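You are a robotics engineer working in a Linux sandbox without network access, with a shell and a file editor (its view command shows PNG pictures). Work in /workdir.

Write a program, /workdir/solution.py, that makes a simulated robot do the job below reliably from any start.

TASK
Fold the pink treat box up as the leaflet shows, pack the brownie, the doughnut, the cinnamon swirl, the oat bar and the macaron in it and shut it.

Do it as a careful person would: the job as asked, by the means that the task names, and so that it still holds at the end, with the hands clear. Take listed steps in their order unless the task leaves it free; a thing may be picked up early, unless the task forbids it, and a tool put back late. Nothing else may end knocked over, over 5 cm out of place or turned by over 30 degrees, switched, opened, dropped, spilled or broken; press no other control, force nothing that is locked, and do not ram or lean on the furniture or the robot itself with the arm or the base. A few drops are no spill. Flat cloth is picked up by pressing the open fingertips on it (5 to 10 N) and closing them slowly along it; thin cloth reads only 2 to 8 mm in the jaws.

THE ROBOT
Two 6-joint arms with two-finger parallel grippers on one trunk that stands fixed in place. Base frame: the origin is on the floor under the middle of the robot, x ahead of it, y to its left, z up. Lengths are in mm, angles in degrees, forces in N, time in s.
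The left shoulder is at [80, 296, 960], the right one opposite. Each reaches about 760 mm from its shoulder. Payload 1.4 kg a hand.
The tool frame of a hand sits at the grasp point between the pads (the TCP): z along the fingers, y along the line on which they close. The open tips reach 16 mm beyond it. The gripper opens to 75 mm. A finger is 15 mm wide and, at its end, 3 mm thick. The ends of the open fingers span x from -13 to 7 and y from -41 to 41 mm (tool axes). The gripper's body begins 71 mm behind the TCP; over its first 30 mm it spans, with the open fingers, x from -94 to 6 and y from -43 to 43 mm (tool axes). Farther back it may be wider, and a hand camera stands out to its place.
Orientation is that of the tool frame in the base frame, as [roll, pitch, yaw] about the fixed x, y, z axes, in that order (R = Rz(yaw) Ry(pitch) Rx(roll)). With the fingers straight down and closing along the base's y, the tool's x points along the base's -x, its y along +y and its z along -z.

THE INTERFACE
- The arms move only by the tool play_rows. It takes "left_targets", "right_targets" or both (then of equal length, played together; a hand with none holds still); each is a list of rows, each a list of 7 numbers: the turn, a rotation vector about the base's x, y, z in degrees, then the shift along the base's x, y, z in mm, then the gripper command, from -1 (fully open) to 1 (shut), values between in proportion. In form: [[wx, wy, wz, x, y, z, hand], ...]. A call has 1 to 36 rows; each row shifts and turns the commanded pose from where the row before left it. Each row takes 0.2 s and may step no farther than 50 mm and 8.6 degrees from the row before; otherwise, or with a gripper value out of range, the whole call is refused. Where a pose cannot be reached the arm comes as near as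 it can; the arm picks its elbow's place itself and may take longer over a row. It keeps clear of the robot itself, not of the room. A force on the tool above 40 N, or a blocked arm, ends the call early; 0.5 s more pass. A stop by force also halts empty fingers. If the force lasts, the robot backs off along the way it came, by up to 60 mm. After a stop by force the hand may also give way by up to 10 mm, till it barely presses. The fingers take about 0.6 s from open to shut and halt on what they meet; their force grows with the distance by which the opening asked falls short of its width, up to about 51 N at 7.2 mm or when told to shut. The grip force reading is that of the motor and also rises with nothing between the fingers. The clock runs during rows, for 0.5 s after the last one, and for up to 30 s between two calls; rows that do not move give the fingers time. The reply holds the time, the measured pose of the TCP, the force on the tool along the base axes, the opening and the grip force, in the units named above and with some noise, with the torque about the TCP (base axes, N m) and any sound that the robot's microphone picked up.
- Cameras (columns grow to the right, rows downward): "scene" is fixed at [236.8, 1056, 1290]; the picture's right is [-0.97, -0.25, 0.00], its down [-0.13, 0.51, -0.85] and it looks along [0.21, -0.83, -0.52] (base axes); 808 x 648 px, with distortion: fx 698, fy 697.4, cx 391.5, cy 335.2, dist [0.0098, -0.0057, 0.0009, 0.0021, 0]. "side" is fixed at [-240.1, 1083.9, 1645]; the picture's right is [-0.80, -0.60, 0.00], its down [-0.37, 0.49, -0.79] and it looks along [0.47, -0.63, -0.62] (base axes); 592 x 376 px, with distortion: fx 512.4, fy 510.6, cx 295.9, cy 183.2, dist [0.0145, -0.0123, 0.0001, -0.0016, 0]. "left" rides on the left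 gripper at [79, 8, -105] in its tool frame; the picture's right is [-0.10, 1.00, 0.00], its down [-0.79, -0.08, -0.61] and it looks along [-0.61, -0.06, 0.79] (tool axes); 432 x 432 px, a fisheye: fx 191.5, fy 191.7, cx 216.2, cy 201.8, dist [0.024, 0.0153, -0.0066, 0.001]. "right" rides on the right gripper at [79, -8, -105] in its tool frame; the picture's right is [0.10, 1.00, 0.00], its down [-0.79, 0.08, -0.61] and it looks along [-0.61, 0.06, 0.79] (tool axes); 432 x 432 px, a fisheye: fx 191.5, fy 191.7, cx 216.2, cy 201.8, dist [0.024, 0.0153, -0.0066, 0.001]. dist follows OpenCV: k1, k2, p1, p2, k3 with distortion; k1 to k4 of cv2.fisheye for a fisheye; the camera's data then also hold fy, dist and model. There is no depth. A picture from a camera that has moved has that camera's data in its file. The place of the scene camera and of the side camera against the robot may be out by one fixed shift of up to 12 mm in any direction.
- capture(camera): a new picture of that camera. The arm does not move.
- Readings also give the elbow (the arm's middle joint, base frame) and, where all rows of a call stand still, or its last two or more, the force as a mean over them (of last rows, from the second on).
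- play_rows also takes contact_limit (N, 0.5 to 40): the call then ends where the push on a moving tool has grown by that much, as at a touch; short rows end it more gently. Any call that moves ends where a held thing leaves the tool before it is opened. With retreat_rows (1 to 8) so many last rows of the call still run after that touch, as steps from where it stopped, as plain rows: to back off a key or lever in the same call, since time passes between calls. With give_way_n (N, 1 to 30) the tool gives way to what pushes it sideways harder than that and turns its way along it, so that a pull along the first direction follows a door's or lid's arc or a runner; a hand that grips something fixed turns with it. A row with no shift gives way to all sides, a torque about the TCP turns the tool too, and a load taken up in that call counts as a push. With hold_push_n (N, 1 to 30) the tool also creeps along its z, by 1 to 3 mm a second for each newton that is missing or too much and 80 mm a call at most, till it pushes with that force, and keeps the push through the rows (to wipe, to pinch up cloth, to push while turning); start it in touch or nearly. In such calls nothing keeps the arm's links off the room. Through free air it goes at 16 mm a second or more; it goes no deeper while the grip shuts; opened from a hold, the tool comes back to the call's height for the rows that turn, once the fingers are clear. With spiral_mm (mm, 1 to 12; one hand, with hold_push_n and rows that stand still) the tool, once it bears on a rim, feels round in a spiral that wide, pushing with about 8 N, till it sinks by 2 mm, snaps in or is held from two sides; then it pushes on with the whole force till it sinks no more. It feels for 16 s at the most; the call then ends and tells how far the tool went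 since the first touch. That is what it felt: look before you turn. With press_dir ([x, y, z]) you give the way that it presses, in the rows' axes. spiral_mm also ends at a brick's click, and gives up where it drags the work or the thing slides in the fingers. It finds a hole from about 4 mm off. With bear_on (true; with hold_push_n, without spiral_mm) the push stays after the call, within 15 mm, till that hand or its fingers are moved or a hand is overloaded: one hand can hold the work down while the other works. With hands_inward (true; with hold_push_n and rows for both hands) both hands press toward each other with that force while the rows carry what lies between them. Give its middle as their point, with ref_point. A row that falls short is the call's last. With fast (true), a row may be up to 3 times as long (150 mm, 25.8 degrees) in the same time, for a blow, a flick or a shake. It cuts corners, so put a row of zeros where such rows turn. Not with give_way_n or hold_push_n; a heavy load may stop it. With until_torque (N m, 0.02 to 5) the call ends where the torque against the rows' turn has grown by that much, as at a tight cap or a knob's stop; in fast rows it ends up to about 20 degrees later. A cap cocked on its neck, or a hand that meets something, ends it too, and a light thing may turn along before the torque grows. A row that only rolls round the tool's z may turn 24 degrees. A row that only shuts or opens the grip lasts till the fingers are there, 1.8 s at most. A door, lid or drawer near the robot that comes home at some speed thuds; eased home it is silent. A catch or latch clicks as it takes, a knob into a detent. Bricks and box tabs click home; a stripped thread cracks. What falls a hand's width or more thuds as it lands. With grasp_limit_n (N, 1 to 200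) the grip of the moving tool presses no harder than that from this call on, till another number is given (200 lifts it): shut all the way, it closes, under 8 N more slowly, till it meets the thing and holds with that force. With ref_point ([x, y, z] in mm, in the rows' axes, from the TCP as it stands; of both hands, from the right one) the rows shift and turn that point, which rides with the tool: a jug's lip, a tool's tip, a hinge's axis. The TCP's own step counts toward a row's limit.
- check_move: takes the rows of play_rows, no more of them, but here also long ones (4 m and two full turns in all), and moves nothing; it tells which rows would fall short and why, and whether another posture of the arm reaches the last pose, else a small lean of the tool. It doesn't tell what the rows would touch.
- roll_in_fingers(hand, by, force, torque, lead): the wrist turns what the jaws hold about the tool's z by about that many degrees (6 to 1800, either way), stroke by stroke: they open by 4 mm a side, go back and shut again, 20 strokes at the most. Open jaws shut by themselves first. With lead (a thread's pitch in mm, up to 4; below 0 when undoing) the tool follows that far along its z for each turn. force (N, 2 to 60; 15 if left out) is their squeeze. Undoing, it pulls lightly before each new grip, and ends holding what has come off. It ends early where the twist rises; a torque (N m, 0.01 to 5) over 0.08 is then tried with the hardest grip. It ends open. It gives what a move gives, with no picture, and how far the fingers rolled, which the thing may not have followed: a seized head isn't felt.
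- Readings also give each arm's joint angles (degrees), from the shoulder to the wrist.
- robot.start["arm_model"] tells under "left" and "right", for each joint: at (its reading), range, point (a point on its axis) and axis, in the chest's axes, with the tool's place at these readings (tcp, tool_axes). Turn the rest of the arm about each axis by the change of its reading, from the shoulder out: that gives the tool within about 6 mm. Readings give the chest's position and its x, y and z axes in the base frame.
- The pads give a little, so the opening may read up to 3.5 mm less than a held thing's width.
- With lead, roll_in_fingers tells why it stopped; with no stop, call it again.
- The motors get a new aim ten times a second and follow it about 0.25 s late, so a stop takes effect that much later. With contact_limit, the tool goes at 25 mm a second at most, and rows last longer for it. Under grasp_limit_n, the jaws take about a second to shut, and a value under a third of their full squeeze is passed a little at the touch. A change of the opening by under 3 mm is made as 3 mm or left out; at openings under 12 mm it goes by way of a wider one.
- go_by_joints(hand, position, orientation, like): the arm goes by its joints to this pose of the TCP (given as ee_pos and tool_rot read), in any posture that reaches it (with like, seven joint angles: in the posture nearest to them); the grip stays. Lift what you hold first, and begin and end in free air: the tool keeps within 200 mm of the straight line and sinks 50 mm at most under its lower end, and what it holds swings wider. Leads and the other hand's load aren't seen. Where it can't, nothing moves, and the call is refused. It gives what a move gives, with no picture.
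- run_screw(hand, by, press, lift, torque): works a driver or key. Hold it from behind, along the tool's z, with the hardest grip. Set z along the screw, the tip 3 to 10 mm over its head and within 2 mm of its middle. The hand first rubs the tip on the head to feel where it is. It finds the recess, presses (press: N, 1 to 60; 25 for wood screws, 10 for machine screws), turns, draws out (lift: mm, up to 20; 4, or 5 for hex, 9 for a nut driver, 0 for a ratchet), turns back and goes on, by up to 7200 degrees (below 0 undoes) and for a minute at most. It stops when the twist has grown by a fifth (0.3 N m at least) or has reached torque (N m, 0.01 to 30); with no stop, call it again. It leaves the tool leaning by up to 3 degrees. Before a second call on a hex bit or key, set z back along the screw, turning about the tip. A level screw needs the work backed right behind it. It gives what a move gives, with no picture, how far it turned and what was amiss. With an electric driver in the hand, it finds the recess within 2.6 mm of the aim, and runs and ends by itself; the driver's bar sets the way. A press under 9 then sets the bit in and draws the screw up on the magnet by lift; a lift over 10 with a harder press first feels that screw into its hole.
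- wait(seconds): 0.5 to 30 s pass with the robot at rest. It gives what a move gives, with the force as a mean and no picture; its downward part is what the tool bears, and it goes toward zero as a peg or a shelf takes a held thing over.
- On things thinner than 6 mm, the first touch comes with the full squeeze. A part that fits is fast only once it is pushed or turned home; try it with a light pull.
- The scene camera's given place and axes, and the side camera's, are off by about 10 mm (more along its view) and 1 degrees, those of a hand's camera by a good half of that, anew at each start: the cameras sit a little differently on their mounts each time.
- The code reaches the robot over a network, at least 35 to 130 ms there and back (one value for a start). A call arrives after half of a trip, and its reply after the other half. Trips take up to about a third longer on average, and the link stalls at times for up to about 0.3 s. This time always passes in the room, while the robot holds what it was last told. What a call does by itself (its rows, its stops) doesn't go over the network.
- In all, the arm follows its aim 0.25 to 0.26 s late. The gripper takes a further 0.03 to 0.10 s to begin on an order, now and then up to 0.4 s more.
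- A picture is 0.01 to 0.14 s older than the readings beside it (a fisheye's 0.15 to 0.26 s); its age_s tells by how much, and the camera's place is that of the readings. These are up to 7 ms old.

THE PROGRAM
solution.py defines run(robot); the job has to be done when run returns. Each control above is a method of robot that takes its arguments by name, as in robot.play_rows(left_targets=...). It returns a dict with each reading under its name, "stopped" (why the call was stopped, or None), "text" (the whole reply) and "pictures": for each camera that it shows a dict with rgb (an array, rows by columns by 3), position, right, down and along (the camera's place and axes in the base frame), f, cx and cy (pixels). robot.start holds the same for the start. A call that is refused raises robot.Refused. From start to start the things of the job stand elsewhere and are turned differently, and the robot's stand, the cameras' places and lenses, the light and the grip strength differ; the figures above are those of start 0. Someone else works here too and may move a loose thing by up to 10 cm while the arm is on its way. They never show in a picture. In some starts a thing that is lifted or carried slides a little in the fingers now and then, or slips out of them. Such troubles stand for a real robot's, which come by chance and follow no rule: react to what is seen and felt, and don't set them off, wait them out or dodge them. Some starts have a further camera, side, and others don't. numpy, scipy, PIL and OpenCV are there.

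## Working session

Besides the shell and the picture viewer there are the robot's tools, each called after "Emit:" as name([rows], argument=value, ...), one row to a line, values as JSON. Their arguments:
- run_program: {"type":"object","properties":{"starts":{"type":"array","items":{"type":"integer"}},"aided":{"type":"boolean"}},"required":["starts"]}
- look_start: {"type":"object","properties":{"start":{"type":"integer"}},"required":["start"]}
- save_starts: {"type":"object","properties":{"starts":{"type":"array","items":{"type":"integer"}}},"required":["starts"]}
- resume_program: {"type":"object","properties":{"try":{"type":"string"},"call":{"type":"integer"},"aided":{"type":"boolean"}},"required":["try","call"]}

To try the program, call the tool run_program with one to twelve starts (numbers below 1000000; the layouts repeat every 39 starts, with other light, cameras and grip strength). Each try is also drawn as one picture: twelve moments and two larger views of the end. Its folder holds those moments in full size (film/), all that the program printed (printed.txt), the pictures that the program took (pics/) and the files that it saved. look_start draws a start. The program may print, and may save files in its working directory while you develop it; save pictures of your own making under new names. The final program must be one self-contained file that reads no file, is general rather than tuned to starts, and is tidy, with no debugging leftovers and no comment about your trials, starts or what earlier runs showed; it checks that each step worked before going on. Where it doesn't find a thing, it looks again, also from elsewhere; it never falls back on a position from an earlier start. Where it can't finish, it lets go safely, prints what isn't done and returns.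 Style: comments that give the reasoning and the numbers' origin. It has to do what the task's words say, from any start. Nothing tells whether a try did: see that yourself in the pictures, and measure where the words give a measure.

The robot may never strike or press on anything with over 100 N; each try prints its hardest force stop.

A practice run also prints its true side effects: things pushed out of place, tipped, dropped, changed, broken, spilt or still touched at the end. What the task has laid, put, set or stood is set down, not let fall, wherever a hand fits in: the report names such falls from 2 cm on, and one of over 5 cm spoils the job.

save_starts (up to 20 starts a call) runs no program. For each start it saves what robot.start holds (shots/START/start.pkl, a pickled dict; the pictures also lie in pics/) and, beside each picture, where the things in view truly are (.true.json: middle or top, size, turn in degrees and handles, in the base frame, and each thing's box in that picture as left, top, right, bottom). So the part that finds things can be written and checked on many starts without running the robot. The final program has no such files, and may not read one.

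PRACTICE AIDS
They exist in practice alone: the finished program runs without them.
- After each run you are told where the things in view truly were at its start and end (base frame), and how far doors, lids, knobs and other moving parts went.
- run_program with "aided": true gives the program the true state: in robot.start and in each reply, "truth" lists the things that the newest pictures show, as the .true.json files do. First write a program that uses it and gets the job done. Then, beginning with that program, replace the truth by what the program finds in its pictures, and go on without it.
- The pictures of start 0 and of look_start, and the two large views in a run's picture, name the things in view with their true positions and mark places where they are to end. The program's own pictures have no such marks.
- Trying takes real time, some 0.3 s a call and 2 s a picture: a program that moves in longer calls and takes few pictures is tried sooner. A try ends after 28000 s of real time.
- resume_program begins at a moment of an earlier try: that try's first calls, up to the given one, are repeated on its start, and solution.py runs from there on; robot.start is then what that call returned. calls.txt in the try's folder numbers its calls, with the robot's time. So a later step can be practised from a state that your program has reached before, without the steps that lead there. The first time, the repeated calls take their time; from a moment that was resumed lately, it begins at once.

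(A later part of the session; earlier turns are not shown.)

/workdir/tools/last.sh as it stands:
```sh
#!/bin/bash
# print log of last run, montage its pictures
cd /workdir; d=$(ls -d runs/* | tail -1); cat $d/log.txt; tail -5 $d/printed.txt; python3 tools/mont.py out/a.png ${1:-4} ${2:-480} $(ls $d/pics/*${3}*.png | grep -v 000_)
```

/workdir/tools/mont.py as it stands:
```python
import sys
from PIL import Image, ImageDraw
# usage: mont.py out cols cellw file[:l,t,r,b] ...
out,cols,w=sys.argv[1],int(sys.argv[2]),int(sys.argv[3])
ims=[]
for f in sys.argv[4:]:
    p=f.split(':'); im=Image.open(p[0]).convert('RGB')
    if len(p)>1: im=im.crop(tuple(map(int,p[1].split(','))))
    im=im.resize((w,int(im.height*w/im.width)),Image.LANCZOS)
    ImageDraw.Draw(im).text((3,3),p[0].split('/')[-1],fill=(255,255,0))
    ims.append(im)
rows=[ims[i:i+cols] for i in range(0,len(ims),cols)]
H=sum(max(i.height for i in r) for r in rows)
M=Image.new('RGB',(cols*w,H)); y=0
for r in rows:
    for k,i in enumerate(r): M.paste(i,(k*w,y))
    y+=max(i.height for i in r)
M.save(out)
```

Emit:
run_program(starts=[3], aided=true)

```text
start 3: the program ran to its end; ended at 191 s after 113 calls; force stops 0; side effects: none; picture: runs/024_start3/film.png
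truly, at the start (base frame, mm): pink treat box middle [379.0, 255.0, 741.0], turned 37.0 degrees; brownie middle [556.0, -131.0, 766.0], turned 115.0 degrees; pink treat box inside top [377.0, 256.0, 743.0], turned 37.0 degrees; doughnut middle [477.0, -161.0, 763.0], turned 111.0 degrees; cinnamon swirl middle [397.0, -192.0, 763.0], turned 151.0 degrees; oat bar middle [498.0, -43.0, 763.0], turned -162.0 degrees; macaron middle [386.0, -86.0, 764.0], turned 111.0 degrees; pink treat box left front ear middle [345.0, 96.0, 741.0], turned to -0.0 degrees (shut 90.0, open 0.0); pink treat box left side middle [281.0, 180.0, 741.0], turned to 0.0 degrees (shut 90.0, open 0.0); pink treat box front wall middle [443.0, 171.0, 741.0], turned to -0.0 degrees (shut 90.0, open 0.0); pink treat box wall top middle [461.0, 147.0, 741.0], turned to -0.0 degrees (shut 90.0, open 0.0); serving board middle [459.0, -109.0, 746.0], turned 111.0 degrees; pink treat box inner wall middle [479.0, 124.0, 741.0], turned to -0.0 degrees (shut 90.0, open 0.0); pink treat box left back ear middle [217.0, 263.0, 741.0], turned to 0.0 degrees (shut 90.0, open 0.0); pink treat box back wall middle [314.0, 339.0, 741.0], turned to -0.0 degrees (shut 90.0, open 0.0); pink treat box right front ear middle [540.0, 246.0, 741.0], turned to -0.0 degrees (shut 90.0, open 0.0)
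truly, at the end (base frame, mm): pink treat box middle [375.0, 255.0, 742.0], turned 39.0 degrees; brownie middle [556.0, -131.0, 766.0], turned 115.0 degrees; pink treat box inside top [373.0, 256.0, 743.0], turned 39.0 degrees; doughnut middle [477.0, -161.0, 763.0], turned 111.0 degrees; cinnamon swirl middle [397.0, -192.0, 763.0], turned 151.0 degrees; oat bar middle [498.0, -43.0, 763.0], turned -162.0 degrees; macaron middle [386.0, -86.0, 764.0], turned 111.0 degrees; pink treat box left side middle [296.0, 191.0, 768.0], turned to 80.0 degrees (shut 90.0, open 0.0); pink treat box left back ear middle [229.0, 272.0, 767.0], turned to -1.3 degrees (shut 90.0, open 0.0); pink treat box left front ear middle [362.0, 109.0, 767.0], turned to -1.3 degrees (shut 90.0, open 0.0); pink treat box back wall middle [308.0, 337.0, 742.0], turned to 0.0 degrees (shut 90.0, open 0.0); pink treat box front wall middle [441.0, 173.0, 742.0], turned to 0.0 degrees (shut 90.0, open 0.0); pink treat box wall top middle [460.0, 149.0, 742.0], turned to -0.0 degrees (shut 90.0, open 0.0); pink treat box inner wall middle [479.0, 126.0, 742.0], turned to -0.0 degrees (shut 90.0, open 0.0); pink treat box right side middle [453.0, 318.0, 768.0], turned to 79.9 degrees (shut 90.0, open 0.0); pink treat box left lid wing middle [155.0, 347.0, 742.0], turned to 0.0 degrees (shut 90.0, open 0.0)
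truly, parts that move: pink treat box left front ear turns from 90 (shut) to 0 (open) degrees: -0 at the start, -1.7 to -0 on the way, -1.3 at the end; pink treat box left side turns from 90 (shut) to 0 (open) degrees: 0 at the start, 0 to 135.7 on the way, 80 at the end; pink treat box front wall turns from 90 (shut) to 0 (open) degrees: -0 at the start, -0 to 0.1 on the way, 0 at the end; pink treat box wall top turns from 90 (shut) to 0 (open) degrees: -0 at the start, -0 to -0 on the way, -0 at the end; pink treat box inner wall turns from 90 (shut) to 0 (open) degrees: -0 at the start, -0 to -0 on the way, -0 at the end; pink treat box left back ear turns from 90 (shut) to 0 (open) degrees: 0 at the start, -1.7 to 0.3 on the way, -1.3 at the end; pink treat box back wall turns from 90 (shut) to 0 (open) degrees: -0 at the start, -0 to -0 on the way, 0 at the end; pink treat box right front ear turns from 90 (shut) to 0 (open) degrees: -0 at the start, -2.9 to -0 on the way, -1.2 at the end
```

```bash
cd /workdir && tools/last.sh 3 640 scene
```

```text
  ! right hand out of reach, approached as far as the arm can : row 7 (row 7: joint 4 at its end (1 is at the shoulder); short by 4.0 mm and 3.0 degrees)
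STOP 
left [-0.08, -0.44, 0.43, -2.14, -1.3, 1.99, -5.95, 3.64, 0.47, 0.32, 1.69, -0.89, 0.22, -0.08, -0.04] [0.8 1.2 0.9 0.8 1.7 1.4]
right [-0.74, 0.37, 0.27, -0.33, -0.84, 1.29, -8.47, 6.68, -0.67, 6.39, -3.74, -7.4, -0.18, 0.31, 0.44] [1.9 2.1 1.5 3.1 1.7 1.4]
tip 15.162035044111374 [-0.6, 1.4, 9.0] 15.070273855159144
margins [-9.4 30.2]
67 push: pin[-9.9 -0.4  6.2] out[56.5  1.3] F[3.4 1.6] M-0.11 g65.6/0.7 box 379,255,742,37,t0 
68 press: pin[-13.5   1.    0.6] out[52.7 -3.3] F[ 5.5 21.9] M0.22 g65.3/0.1 box 378,254,741,37,t0 
70 bite: pin[-10.4  -0.4   0.6] out[50.7 -1.9] F[ 4.  21.7] M0.63 g60.2/14.9 box 379,255,741,37,t0 RS=1
72 phi 2: pin[-11.2   0.5   0.3] out[49.9  2.5] F[ 5.8 21.5] M0.70 g60.2/13.5 box 379,255,741,37,t0 RS=6
73 phi 12: pin[-11.8   0.4   0.2] out[47.4 12.7] F[ 3.3 24.6] M0.81 g59.5/10.3 box 379,255,741,37,t0 RS=18
75 phi 22: pin[-5.4 -0.6  1.3] out[39.1 20. ] F[ 0.1 21.1] M0.40 g47.3/0.0 box 377,254,741,37,t0 RS=9
76 phi 33: pin[-4.8 -0.1  1.6] out[35.1 28.1] F[-1.7 21. ] M0.38 g46.9/0.1 box 377,254,741,37,t0 RS=9
78 phi 45: pin[-4.6 -0.1  2.5] out[29.1 37.2] F[-0.7 14.5] M0.25 g47.3/0.0 box 377,254,741,37,t0 RS=9
80 let go: pin[-8.  -1.1 11.5] out[40.  60.1] F[ 0.8 -0.8] M0.00 g67.3/0.1 box 377,254,742,37,t0 RS=9
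85 push: pin[-10.2   0.6   6.1] out[55.2  1.5] F[4.  0.8] M-0.11 g64.6/1.1 box 377,254,742,37,t0 RS=9
87 press: pin[-13.8   2.4   0.4] out[51.3 -3.4] F[ 2.9 21.5] M-0.23 g64.3/0.1 box 377,253,741,37,t0 RS=9
88 bite: pin[-10.5   1.8   0.2] out[48.9 -2.2] F[ 3.8 22.1] M0.60 g58.5/15.8 box 378,254,741,37,t0 RS=10
90 phi 2: pin[-10.5   1.8   0.5] out[48.5  2.5] F[ 4.6 21.4] M0.57 g58.1/14.5 box 378,254,741,37,t0 RS=15
91 phi 12: pin[-10.6   1.5   0.4] out[46.5 12.9] F[ 2.  23.1] M0.65 g57.5/10.1 box 378,254,741,37,t0 RS=27
93 phi 22: pin[-7.   0.4  1.4] out[42.6 22.2] F[ 1.  20.6] M0.56 g52.7/6.3 box 377,254,741,37,t0 RS=36
94 phi 33: pin[-3.8 -0.2  2.2] out[37.8 29.9] F[ 0.9 16.8] M0.43 g49.0/15.4 box 376,253,741,37,t0 RS=45
96 phi 45: pin[-3.8 -0.3  2.9] out[30.8 38. ] F[-1.3 15.3] M0.36 g48.3/16.9 box 376,253,741,37,t0 RS=56
98 let go: pin[-7.2  1.  12.1] out[41.6 61.8] F[ 1.5 -1.5] M-0.04 g68.7/0.2 box 376,253,742,37,t0 RS=24
106 nip: pin[11.1  0.8 11.4] out[42.4 11.9] F[ 2.7 13.7] M0.46 g30.3/21.0 box 375,252,741,37,t0 RS=35
108 rise 34: pin[14.8  2.1 15. ] out[41.6 14.9] F[ 3.4 10.6] M0.43 g25.8/21.0 box 375,252,741,37,t0 RS=38
110 rise 49: pin[15.7  2.  24.2] out[33. 24.] F[ 1.4 10.1] M0.34 g16.3/20.5 box 375,252,741,37,t0 RS=51
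110 rise 65: pin[11.5  0.5 30.1] out[24.4 30.2] F[1.7 4.2] M0.29 g11.9/17.8 box 375,252,741,37,t0 RS=62
112 rise 90: pin[-2.3 -0.2 34.4] out[ 1.4 34.4] F[-0.6  1.3] M0.14 g2.7/20.0 box 375,252,742,37,t0 RS=88
114 over: pin[-23.1   0.3  23.2] out[-20.8  25.7] F[-1.8  5.6] M0.13 g2.4/22.2 box 379,254,741,37,t0 RFE=-1 RBE=-1 RS=136
126 free: pin[-17.7  -0.2  36.9] out[23.7 33.5] F[-3.   0.4] M-0.01 g40.5/0.2 box 378,252,742,37,t0 RFE=-1 RBE=-1 RS=81
margins [ 12.  -36.7]
130 push: pin[-8.9 -1.3  5.1] out[57.6  1.2] F[4.3 2.7] M-0.15 g65.6/1.5 box 378,252,742,37,t0 RS=81
132 press: pin[-9.6 -2.3  2.4] out[56.7 -0.2] F[10.4 28.8] M0.56 g65.3/0.1 box 379,252,741,37,t0 RS=81
133 bite: pin[-2.7 -3.9  1.6] out[57.1 -0.5] F[ 0.4 28.2] M0.03 g58.8/10.3 box 377,250,741,37,t0 RS=80
135 phi 2: pin[-4.  -2.1  2.2] out[55.1  3.6] F[ 3.1 26.9] M0.78 g58.1/16.3 box 377,250,741,37,t0 LS=4 RS=80
137 phi 12: pin[-4.8 -2.4  2.2] out[52.8 14. ] F[ 3.1 26.2] M0.95 g57.8/13.0 box 377,250,741,37,t0 LS=16 RS=80
139 phi 22: pin[-1.6 -2.3  2.5] out[47.8 23. ] F[ 0.6 20.1] M0.53 g52.4/7.3 box 378,251,741,37,t0 LS=26 RS=80
140 phi 33: pin[ 1.2 -2.1  3. ] out[41.7 29.4] F[ 2.2 13.7] M0.22 g47.3/0.2 box 378,251,742,37,t0 LS=6 RS=80
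142 phi 45: pin[ 0.9 -2.4  3.4] out[32.8 35. ] F[-0.2  8.5] M0.03 g43.9/0.1 box 378,251,741,37,t0 LS=6 RS=80
144 let go: pin[-1.5 -0.  11.8] out[43.5 57.5] F[-0.4 -1.5] M-0.01 g63.2/0.1 box 379,252,742,37,t0 LS=6 RS=80
150 push: pin[-10.5  -2.2   5.4] out[57.   0.9] F[3.7 3.9] M-0.22 g66.6/1.6 box 379,252,742,37,t0 LS=6 RS=80
151 press: pin[-10.6  -2.4   2.5] out[57.  -0.3] F[ 1.6 28.9] M-0.93 g66.6/0.7 box 379,252,741,37,t0 LS=6 RS=80
152 bite: pin[-4.6 -2.6  2.2] out[56.2  0.1] F[ 0.5 23.6] M0.07 g59.8/10.5 box 377,250,741,37,t0 LS=6 RS=80
154 phi 2: pin[-5.  -2.1  2.3] out[55.4  4.2] F[ 5.5 25.3] M0.76 g59.5/16.1 box 377,250,741,37,t0 LS=11 RS=80
156 phi 12: pin[-5.6 -2.8  1.9] out[53.  13.7] F[ 2.9 26.5] M0.91 g58.8/12.3 box 377,250,741,37,t0 LS=22 RS=80
158 phi 22: pin[-5.6 -2.8  2.5] out[48.1 23.7] F[ 1.1 24.7] M0.75 g56.8/10.1 box 377,250,741,37,t0 LS=34 RS=80
159 phi 33: pin[-2.2 -2.3  4. ] out[39.1 30.8] F[ 2.  11.7] M0.36 g48.3/14.9 box 380,254,741,37,t0 LS=35 RS=80
161 phi 45: pin[-2.1 -2.8  4.4] out[32.2 38.8] F[1.5 9.9] M0.26 g47.6/12.4 box 380,254,741,37,t0 LS=47 RS=80
162 let go: pin[-6.4  1.7 11.8] out[41.8 60.1] F[1.6 0.7] M0.00 g67.3/0.1 box 380,254,742,37,t0 LS=19 RS=80
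171 nip: pin[10.5 -0.9  8.9] out[45.8  9.4] F[ 3.8 15.5] M0.49 g34.3/21.7 box 382,256,741,38,t0 LS=23 RS=80
172 rise 29: pin[16.8 -0.2 13.2] out[44.7 13. ] F[2.5 9.7] M0.39 g26.9/20.1 box 382,256,741,38,t0 LS=27 RS=80
174 rise 44: pin[19.  -0.8 21.1] out[39.7 21. ] F[0.6 4.2] M0.26 g19.7/16.7 box 383,256,741,38,t0 LS=37 RS=80
175 rise 65: pin[12.5  0.2 33.9] out[23.4 33.8] F[0.7 2.3] M0.23 g9.9/19.4 box 385,259,741,38,t0 LS=57 RS=80
177 rise 90: pin[-2.5 -1.2 40.4] out[ 3.6 40.4] F[1.6 3.9] M0.17 g5.1/20.3 box 387,262,741,38,t0 LS=76 RS=80
179 over: pin[-27.   -3.2  29.8] out[-24.7  32.3] F[1.4 3.2] M0.21 g2.4/21.8 box 376,256,741,39,t0 LFE=-1 LBE=-1 RBE=-1 LS=136 RS=80
190 free: pin[-15.3  -1.1  40.1] out[26.  36.7] F[-0.5 -0.5] M-0.00 g40.5/0.1 box 375,255,742,39,t0 LFE=-1 LBE=-1 LS=80 RS=80
```

```bash
cd /workdir; ls; ls dev tools runs; cat solution.py
```

```text
dev
out
pics
runs
shots
solution.py
start0
tools
dev:
__pycache__
bot.py
calib.py
cam.py
fold.py
kin.py
model.py

runs:
003_start1
004_start21
005_start21
006_start21
007_start21
008_start21
009_start21
010_start21
011_start21
012_start1
013_start1
014_start1
015_start1
016_start1
017_start1
018_start1
019_start1
020_start1
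021_start1
022_start1
023_start1
024_start3

tools:
fitguard.py
last.sh
mont.py
table.py
top.py
import sys; sys.path.insert(0,'/workdir/dev')
import fold
from fold import *
def run(robot):
    b=calibrate(robot); b.B=b.box()
    travel(b,b.B@at(ori(0),(0,0,25)),0); relocate(b); way(b,[(b.B@at(ori(0),(0,0,z)),0) for z in (8,4,1,-1)])
    S=seen(b); log('tip',S[2,3]-3,b.r['left_ft_force'],(inv(b.B)@b.now(L))[2,3]-3); fold.TZ=S[2,3]-3+.2
    side(b,'RS'); side(b,'LS'); b.cap('scene')
    b.save()
```

```bash
cd /workdir; cat dev/kin.py dev/bot.py dev/fold.py
```

```text
import numpy as np
from scipy.spatial.transform import Rotation as Rot
np.set_printoptions(precision=1, suppress=True, linewidth=200)
V = lambda *a: np.array(a, float)
EX, EY, EZ = np.eye(3)
MOUNT = {'left': V(60, 300, 960), 'right': V(60, -300, 960)}
LO = V(-148, -88, 2, -88, -88, -118); HI = V(148, 118, 175, 88, 88, 118)
def unit(v): return v / np.linalg.norm(v)
def turn(axis, deg): return Rot.from_rotvec(unit(np.asarray(axis, float)) * np.radians(deg)).as_matrix()
def pose(R=np.eye(3), p=(0, 0, 0)):
    T = np.eye(4); T[:3, :3] = R; T[:3, 3] = p; return T
def inv(T): return pose(T[:3, :3].T, -T[:3, :3].T @ T[:3, 3])
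def app(T, p): return np.asarray(p, float) @ T[:3, :3].T + T[:3, 3]
def rotvec(R): return np.degrees(Rot.from_matrix(R).as_rotvec())
def ik(hand, T):
    x, z = T[:3, 0], T[:3, 2]
    w = T[:3, 3] - 166.3 * z - 44 * x - MOUNT[hand]
    az = np.arctan2(w[1], w[0])
    r = V(np.cos(az), np.sin(az), 0); n = V(-r[1], r[0], 0)
    side = np.arcsin(np.clip(z @ n, -1, 1))
    e3 = np.arctan2(z @ r, -z[2]) - np.pi / 2
    u, v = w @ r - 20 - 74 * np.cos(e3), w[2] - 74 * np.sin(e3)
    d = np.hypot(u, v)
    c = (d * d - 264 ** 2 - 252.2 ** 2) / (2 * 264 * 252.2)
    bend = np.arccos(np.clip(c, -1, 1))
    e1 = np.arctan2(v, u) + np.arctan2(252.2 * np.sin(bend), 264 + 252.2 * np.cos(bend))
    x0 = np.sin(e3) * r - np.cos(e3) * EZ
    roll = np.arctan2(np.cross(x0, x) @ z, x0 @ x)
    q2 = 90 - np.degrees(e1); q3 = np.degrees(bend) + 13.76
    q = V(np.degrees(az), q2, q3, 90 - np.degrees(e3) - q2 - q3, np.degrees(side), np.degrees(roll))
    margin = min((q - LO).min(), (HI - q).min(), (516.2 - d) / 2)
    return q, margin
def fk(hand, q):
    az = np.radians(q[0]); r = V(np.cos(az), np.sin(az), 0); n = V(-r[1], r[0], 0)
    dirn = lambda e: np.cos(np.radians(e)) * r + np.sin(np.radians(e)) * EZ
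    s = MOUNT[hand] + 20 * r
    el = s + 264 * dirn(90 - q[1]); j4 = el + 252.2 * dirn(103.76 - q[1] - q[2])
    e3 = 90 - q[1] - q[2] - q[3]; w = j4 + 74 * dirn(e3)
    z = np.cos(np.radians(q[4])) * dirn(e3) + np.sin(np.radians(q[4])) * n
    x = turn(z, q[5]) @ dirn(e3 - 90)
    return pose(np.c_[x, np.cross(z, x), z], w + 166.3 * z + 44 * x), [s, el, j4, w]
def canon(hand, j):
    j = np.array(j); s = -1 if hand == 'left' else 1
    return V(s * j[0], j[1], j[3], j[4], s * (90 - j[5]), s * j[6])
DOWN = np.diag([-1., 1, -1])
def ori(yaw=0, lean=0, toward=0):
    """fingers down, turned by yaw, then the fingers' direction leaned toward the azimuth `toward`"""
    t = np.radians(toward)
    return turn(V(np.sin(t), -np.cos(t), 0), lean) @ turn(EZ, yaw) @ DOWN
def jac(hand, q, point=(0, 0, 0)):
    """per degree of each joint: shift (mm) of a tool point and turn (deg)"""
    T = fk(hand, q)[0]; Ts = [fk(hand, q + .01 * e)[0] for e in np.eye(6)]
    return np.array([np.r_[app(U, point) - app(T, point), rotvec(U[:3, :3] @ T[:3, :3].T)] for U in Ts]).T * 100
from kin import *
import pickle, time
LOG = open('log.txt', 'w')
def log(*a): print(*a, file=LOG, flush=True)
SHORT = {'front wall':'FW','wall top':'WT','inner wall':'IW','left front ear':'LFE','right front ear':'RFE','left back ear':'LBE','right back ear':'RBE','left side':'LS','right side':'RS','back wall':'BW','lid':'LID','lid flap':'FL','left lid wing':'LW','right lid wing':'RW'}
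class Bot:
    def __init__(s, robot):
        s.robot = robot; s.truth = {}; s.pics = []; s.hist = []; s.take(robot.start)
        s.cmd = {h: s.meas(h) for h in MOUNT}
        s.grip = {h: 1 - 2 * min(75, s.r[h + '_finger_gap']) / 75 for h in MOUNT}
    def take(s, r):
        if 'left_ee_pos' in r: s.r = r
        for k, v in r.items():
            if not (k.startswith(('left_', 'right_', 'chest', 'stop')) or 'joints allow' in k or k in ('stopped', 'text', 'time', 'truth', 'pictures', 'arm_model', 'taken')): log('  !', k, ':', v)
        s.fresh = {t['name']: t for t in r.get('truth') or []}
        s.truth.update(s.fresh)
        return r
    def meas(s, h): return pose(Rot.from_euler('xyz', s.r[h + '_tool_rot'], degrees=True).as_matrix(), s.r[h + '_ee_pos'])
    def box(s):
        b = s.truth['pink treat box']; return pose(turn(EZ, b['yaw']), V(b['centre'][0], b['centre'][1], 740))
    def state(s):
        b = s.fresh.get('pink treat box')
        o = 'box %d,%d,%d,%d,t%d ' % (*b['centre'], b['yaw'], b['tilt']) if b else ''
        return o + ' '.join(f"{v}={s.fresh['pink treat box '+k]['now']:.0f}" for k, v in SHORT.items() if 'pink treat box ' + k in s.fresh and abs(s.fresh['pink treat box '+k]['now'])>.4)
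    def rep(s, tag, hands='lr'):
        o = f"{s.r['time']:.1f} {tag}: "
        for h in MOUNT:
            if h[0] in hands:
                m = s.meas(h)
                o += f"{h[0]} p{m[:3,3]} e{m[:3,3]-s.cmd[h][:3,3]} r{rotvec(m[:3,:3]@s.cmd[h][:3,:3].T)} F{np.array(s.r[h+'_ft_force'])} g{s.r[h+'_finger_gap']} | "
        log(o + s.state(), s.r['stopped'] or '', *[f'{k[:22]}:{str(v)[-75:]}' for k, v in s.r.items() if 'sound' in k or 'heard' in k])
    def cap(s, cam, tag=''):
        r = s.take(s.robot.capture(camera=cam)); p = dict(r['pictures'][cam])
        p.update(cam=cam, tag=tag, truth=dict(s.truth), fresh=list(s.fresh), meas={h: s.meas(h) for h in MOUNT}, cmd=dict(s.cmd), r={k: v for k, v in s.r.items() if k not in ('pictures', 'truth')})
        s.pics.append(p); return p
    def save(s): pickle.dump(s.pics, open('pics.pkl', 'wb')); pickle.dump(s.hist, open('hist.pkl', 'wb'))
    def path(s, way, step=25, dstep=7, **kw):
        """way: list of dicts hand -> pose or (pose, grip)"""
        hands = sorted({h for w in way for h in w}); rows = {h: [] for h in hands}
        for w in way:
            d = {}
            for h in hands:
                t = w.get(h, s.cmd[h])
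                if isinstance(t, tuple): t, s.grip[h] = t
                d[h] = t
            gap = lambda h: np.r_[rotvec(d[h][:3, :3] @ s.cmd[h][:3, :3].T), d[h][:3, 3] - s.cmd[h][:3, 3]]
            n = max(1, *[int(np.ceil(max(np.linalg.norm(gap(h)[:3]) / dstep, np.linalg.norm(gap(h)[3:]) / step))) for h in hands])
            for h in hands:
                for k in range(n, 0, -1):
                    x = np.round(gap(h) / k, 1)
                    s.cmd[h] = pose(Rot.from_rotvec(np.radians(x[:3])).as_matrix() @ s.cmd[h][:3, :3], s.cmd[h][:3, 3] + x[3:])
                    rows[h].append(list(map(float, np.r_[x, s.grip[h]])))
        for i in range(0, len(rows[hands[0]]), 36):
            r = s.take(s.robot.play_rows(**{h + '_targets': rows[h][i:i + 36] for h in hands}, **kw))
            s.hist.append(({h: s.meas(h) for h in MOUNT}, dict(s.cmd), {k: v for k, v in r.items() if 'ft_' in k}))
            if r['stopped'] or any(' hand ' in k for k in r):
                log('STOP', (r['stopped'] or '')[:80])
                for h in hands: s.cmd[h] = s.meas(h)
                break
        return r
    def go(s, h, T, grip=None, **kw): return s.path([{h: T if grip is None else (T, grip)}], **kw)
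    def shift(s, h, d, grip=None, **kw): return s.go(h, pose(p=d) @ s.cmd[h], grip, **kw)

CAL = {1: {'left': V(-0.26, -0.25, 0.41, -0.11, 1.04, -0.95, -0.53, -0.1, 0.51, 5.07, -1.57, -4.12, 0.1, -0.09, -0.05), 'right': V(0.9, -0.57, 0.94, -0.1, -1.55, 2.3, 4.01, -1.81, 4.27, 8.63, -5.97, 6.35, -0.63, -0.01, 0.16)},
 21: {'left': V(-.55,-.73,.26,-3.01,2.8,1.04,-13.4,-5.3,-3), 'right': V(.06,.54,.15,.09,-1.21,-3.74,0,3.1,1.3)}}
TIP = V(0, 0, 16)
def at(R, p, tip=TIP): return pose(R, np.asarray(p, float) - R @ tip)
class CBot(Bot):
    """works in true poses"""
    def __init__(s, robot, off):
        Bot.__init__(s, robot); s.off = off
    def true(s, h, T): return pose(p=s.off[h][6:9]) @ fk(h, ik(h, T)[0] + s.off[h][:6])[0]
    def now(s, h): return s.true(h, s.meas(h))
    def aim(s, h): return s.true(h, s.cmd[h])
    def raw(s, h, T):
        q, m = ik(h, pose(p=-s.off[h][6:9]) @ T)
        if m < 0: log('UNREACH', h, q, m)
        return fk(h, q - s.off[h][:6])[0]
    def tpath(s, way, **kw):
        return s.path([{h: ((s.raw(h, t[0]), t[1]) if isinstance(t, tuple) else s.raw(h, t)) for h, t in w.items()} for w in way], **kw)
    def to(s, h, *Ts, grip=None, **kw): return s.tpath([{h: T if grip is None else (T, grip)} for T in Ts], **kw)
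    def by(s, h, d, **kw): return s.to(h, pose(p=d) @ s.aim(h), **kw)
    def say(s, tag, h, B, tip=TIP):
        R = B[:3, :3].T
        log(f"{tag}: aim{app(inv(B)@s.aim(h),tip)} is{app(inv(B)@s.now(h),tip)} F{R@np.array(s.r.get(h+'_mean force',s.r[h+'_ft_force']))} g{s.r[h+'_finger_gap']}/{s.r[h+'_gripper_force']}N", s.state(), s.r['stopped'] or '', *[f'{k[:22]}:{str(v)[-75:]}' for k, v in s.r.items() if 'sound' in k or 'heard' in k])

def G(mm): return float(np.clip(1 - 2 * mm / 75, -1, 1))
from calib import *
L='left'; Rr='right'; TZ=17.4
class Hinge:
    """frame: origin on the table under the hinge, x outward along the flap; s=+1: tool +y is the pin finger"""
    def __init__(s,b,az,p,sg): s.b=b; s.h=pose(turn(EZ,az),V(*p,0)); s.s=sg
    def pin(s,g): return V(0,s.s*(g/2+1),TZ)
    def out(s,g): return V(0,-s.s*g/2,TZ)
    def T(s,phi,u,z,pt): return s.b.B@s.h@at(ori(90*s.s,phi,0),(u,0,z),pt)
    def P(s,phi,u,z,pt,fz,fu=0): return load(s.T(phi,u,z-.2*fz,pt),pt,(s.b.B@s.h)[:3,:3]@V(fu,0,-fz))
    def where(s,pt): return app(inv(s.b.B@s.h)@s.b.now(L),pt)
    def say(s,tag):
        b=s.b; g=b.r['left_finger_gap']; R=(b.B@s.h)[:3,:3].T
        log(f"{b.r['time']:.0f} {tag}: pin{s.where(s.pin(g))} out{s.where(s.out(g))[::2]} F{(R@b.r['left_ft_force'])[::2]} M{(R@b.r['left_ft_torque'])[1]:.2f} g{g}/{b.r['left_gripper_force']}",b.state())
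KQ=np.radians(V(250,400,300,30,18,12))
def load(T,pt,F,h=L):
    q=ik(h,T)[0]; return fk(h,q+jac(h,q,pt)[:3].T@F*.0573/KQ)[0]
def relocate(b,h=L): b.B=level(b.now(h)@inv(seen(b,h)))
def way(b,pts,h=L,**kw): return b.tpath([{h:(T,G(g))} for T,g in pts],**kw)

sd=lambda d:np.sin(np.radians(d)); cd=lambda d:np.cos(np.radians(d))
gap=lambda b,h=L: b.r[h+'_finger_gap']
def letgo(b,H,phi):
    g=gap(b); c=H.where(H.pin(g))[0]; g1=min(g+8,75); g2=min(g+20,75)
    way(b,[(H.P(phi,c,3,H.pin(g),5),g1),(H.P(phi,c,3,H.pin(g1),2),g2),(H.T(phi,c-3,8,H.pin(g2)),g2),(H.T(phi,c-5,12,H.pin(g2)),g2)],step=12); H.say('let go')

def hinge(b,az,p,phis,W=53):
    Hs=[Hinge(b,az,p,s) for s in (1,-1)]
    m=[min(ik(L,H.T(f,u,z,V(0,0,TZ)))[1] for f,u,z in phis) for H in Hs]; log('margins',np.array(m))
    return Hs[int(np.argmax(m))]
def travel(b,T,g,h=L,z=860):
    """up, across by the joints, down"""
    A=b.aim(h); up=lambda T: pose(p=(0,0,max(0,z-T[2,3])))@T
    q0,q1=ik(h,up(A))[0],ik(h,up(T))[0]; n=int(np.abs(q1-q0).max()/7.5)+1
    way(b,[(up(A),gap(b,h))]+[(fk(h,q0+(q1-q0)*k/n)[0],g) for k in range(1,n+1)]+[(T,g)],h,step=45,dstep=8.4,grasp_limit_n=200)
def first(b,H,W,top=45,f=20):
    g=W+12; o=H.out(g)
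    travel(b,H.T(-6,W+5,25,o),g,z=830); relocate(b)
    way(b,[(H.T(-6,W+5,4,o),g),(H.T(-6,W+5,-.7,o),g),(H.T(-6,W-6,-.7,o),g)],step=6); H.say('push')
    u=H.where(o)[0]; b.B=b.B@H.h@pose(p=(min(0,u-W+.5),0,0))@inv(H.h)
    way(b,[(H.P(-3.5,W-1,0,o,f*k,-3),g) for k in (.3,.7,1)],step=6); H.say('press')
    c=H.where(H.pin(g))[0]
    way(b,[(H.P(-2.5,c+3,3,H.pin(g-3),f,-3),g-20)]*3,dstep=2,grasp_limit_n=16); H.say('bite')
    last=-2.5
    for phi in (2,12,22,33,top):
        p=H.pin(gap(b)); c=H.where(p)[0]
        way(b,[(H.P(x,c,3,p,f*(1-max(0,x-25)/50),-3),g-20) for x in np.linspace(last,phi,5)[1:]],dstep=4); H.say(f'phi {phi}'); last=phi
    letgo(b,H,phi)
def pinch(b,H,W,th,phi=0):
    """lever-close on a flap that rests at th"""
    z=5; g=W*cd(th)+12; d=W*sd(th)+1.5-z
    way(b,[(H.T(phi,W*cd(th)+6,z+12,H.out(g)),g)],step=30); relocate(b)
    way(b,[(H.T(phi,W*cd(th)+6,z,H.out(g)),g)]+[(H.T(phi,W*cd(th)+6,z,H.out(g)),0)]*3,grasp_limit_n=25); H.say('nip')
    for t in (th+10,th+25,65,90):
        k=(d*cd(t-phi)+3)/sd(t-phi)
        way(b,[(H.T(phi,W*cd(t)+1.5,W*sd(t)+1.5-d-3,H.out(k)),0)],step=8); H.say(f'rise {t:.0f}')
    return d+3
def overfold(b,H,W,d,top,hold):
    pt=V(0,0,TZ+W-d); c=H.where(pt)[0]
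    way(b,[(H.T(x,c,1.5,pt),0) for x in np.linspace(0,top-90,9)]); H.say('over')
    if hold: b.take(b.robot.wait(seconds=hold))
    way(b,[(H.T(x,c,2,pt),0) for x in np.linspace(top-90,-5,8)]+[(H.T(-5,c,2,pt),40)]*2,dstep=8.4); H.say('free')
def side(b,n):
    sg=1 if n=='RS' else -1
    H=hinge(b,90-90*sg,(96.5*sg,0),[(-6,25,25),(45,15,22),(47,-25,25)])
    for i in range(3):
        first(b,H,53.5)
        if angles(b)[n]>13: break
    d=pinch(b,H,53.5,angles(b)[n]); overfold(b,H,53.5,d,137,8)
def ear(b,n,top=140,f=3):
    sx=1 if n[0]=='R' else -1; sy=1 if n[1]=='B' else -1; A=angles(b)
    def T(e,s,up=0):
        F=frames({**A,n:e})[n]; R=np.c_[V(0,s,0),np.cross(V(-sx,0,0),V(0,s,0)),V(-sx,0,0)]
        return b.B@F@at(R,(sx*(148.5-22+up),sy*(75.7+33),1.5),V(-3,0,TZ))
    m=[min(ik(L,T(e,s))[1] for e in np.linspace(0,top,12)) for s in (1,-1)]; s=(1,-1)[int(np.argmax(m))]; log(n,np.array(m))
    travel(b,T(A.get(n,0),s,35),30,z=830); relocate(b); A=angles(b)
    way(b,[(T(A[n],s),30)]+[(T(A[n],s),0)]*2,grasp_limit_n=20); b.rep('grip','l')
    for e in (30,80,top):
        way(b,[(load(T(x,s),V(0,0,0),V(0,0,-f)),0) for x in np.linspace(angles(b)[n],e,8)],dstep=8.4); b.rep(f'ear {e}','l')
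    way(b,[(T(x,s),0) for x in np.linspace(top,80,9)]+[(T(80,s),30)]*2+[(T(80,s,35),30)],dstep=8.4); b.rep('free','l')
```

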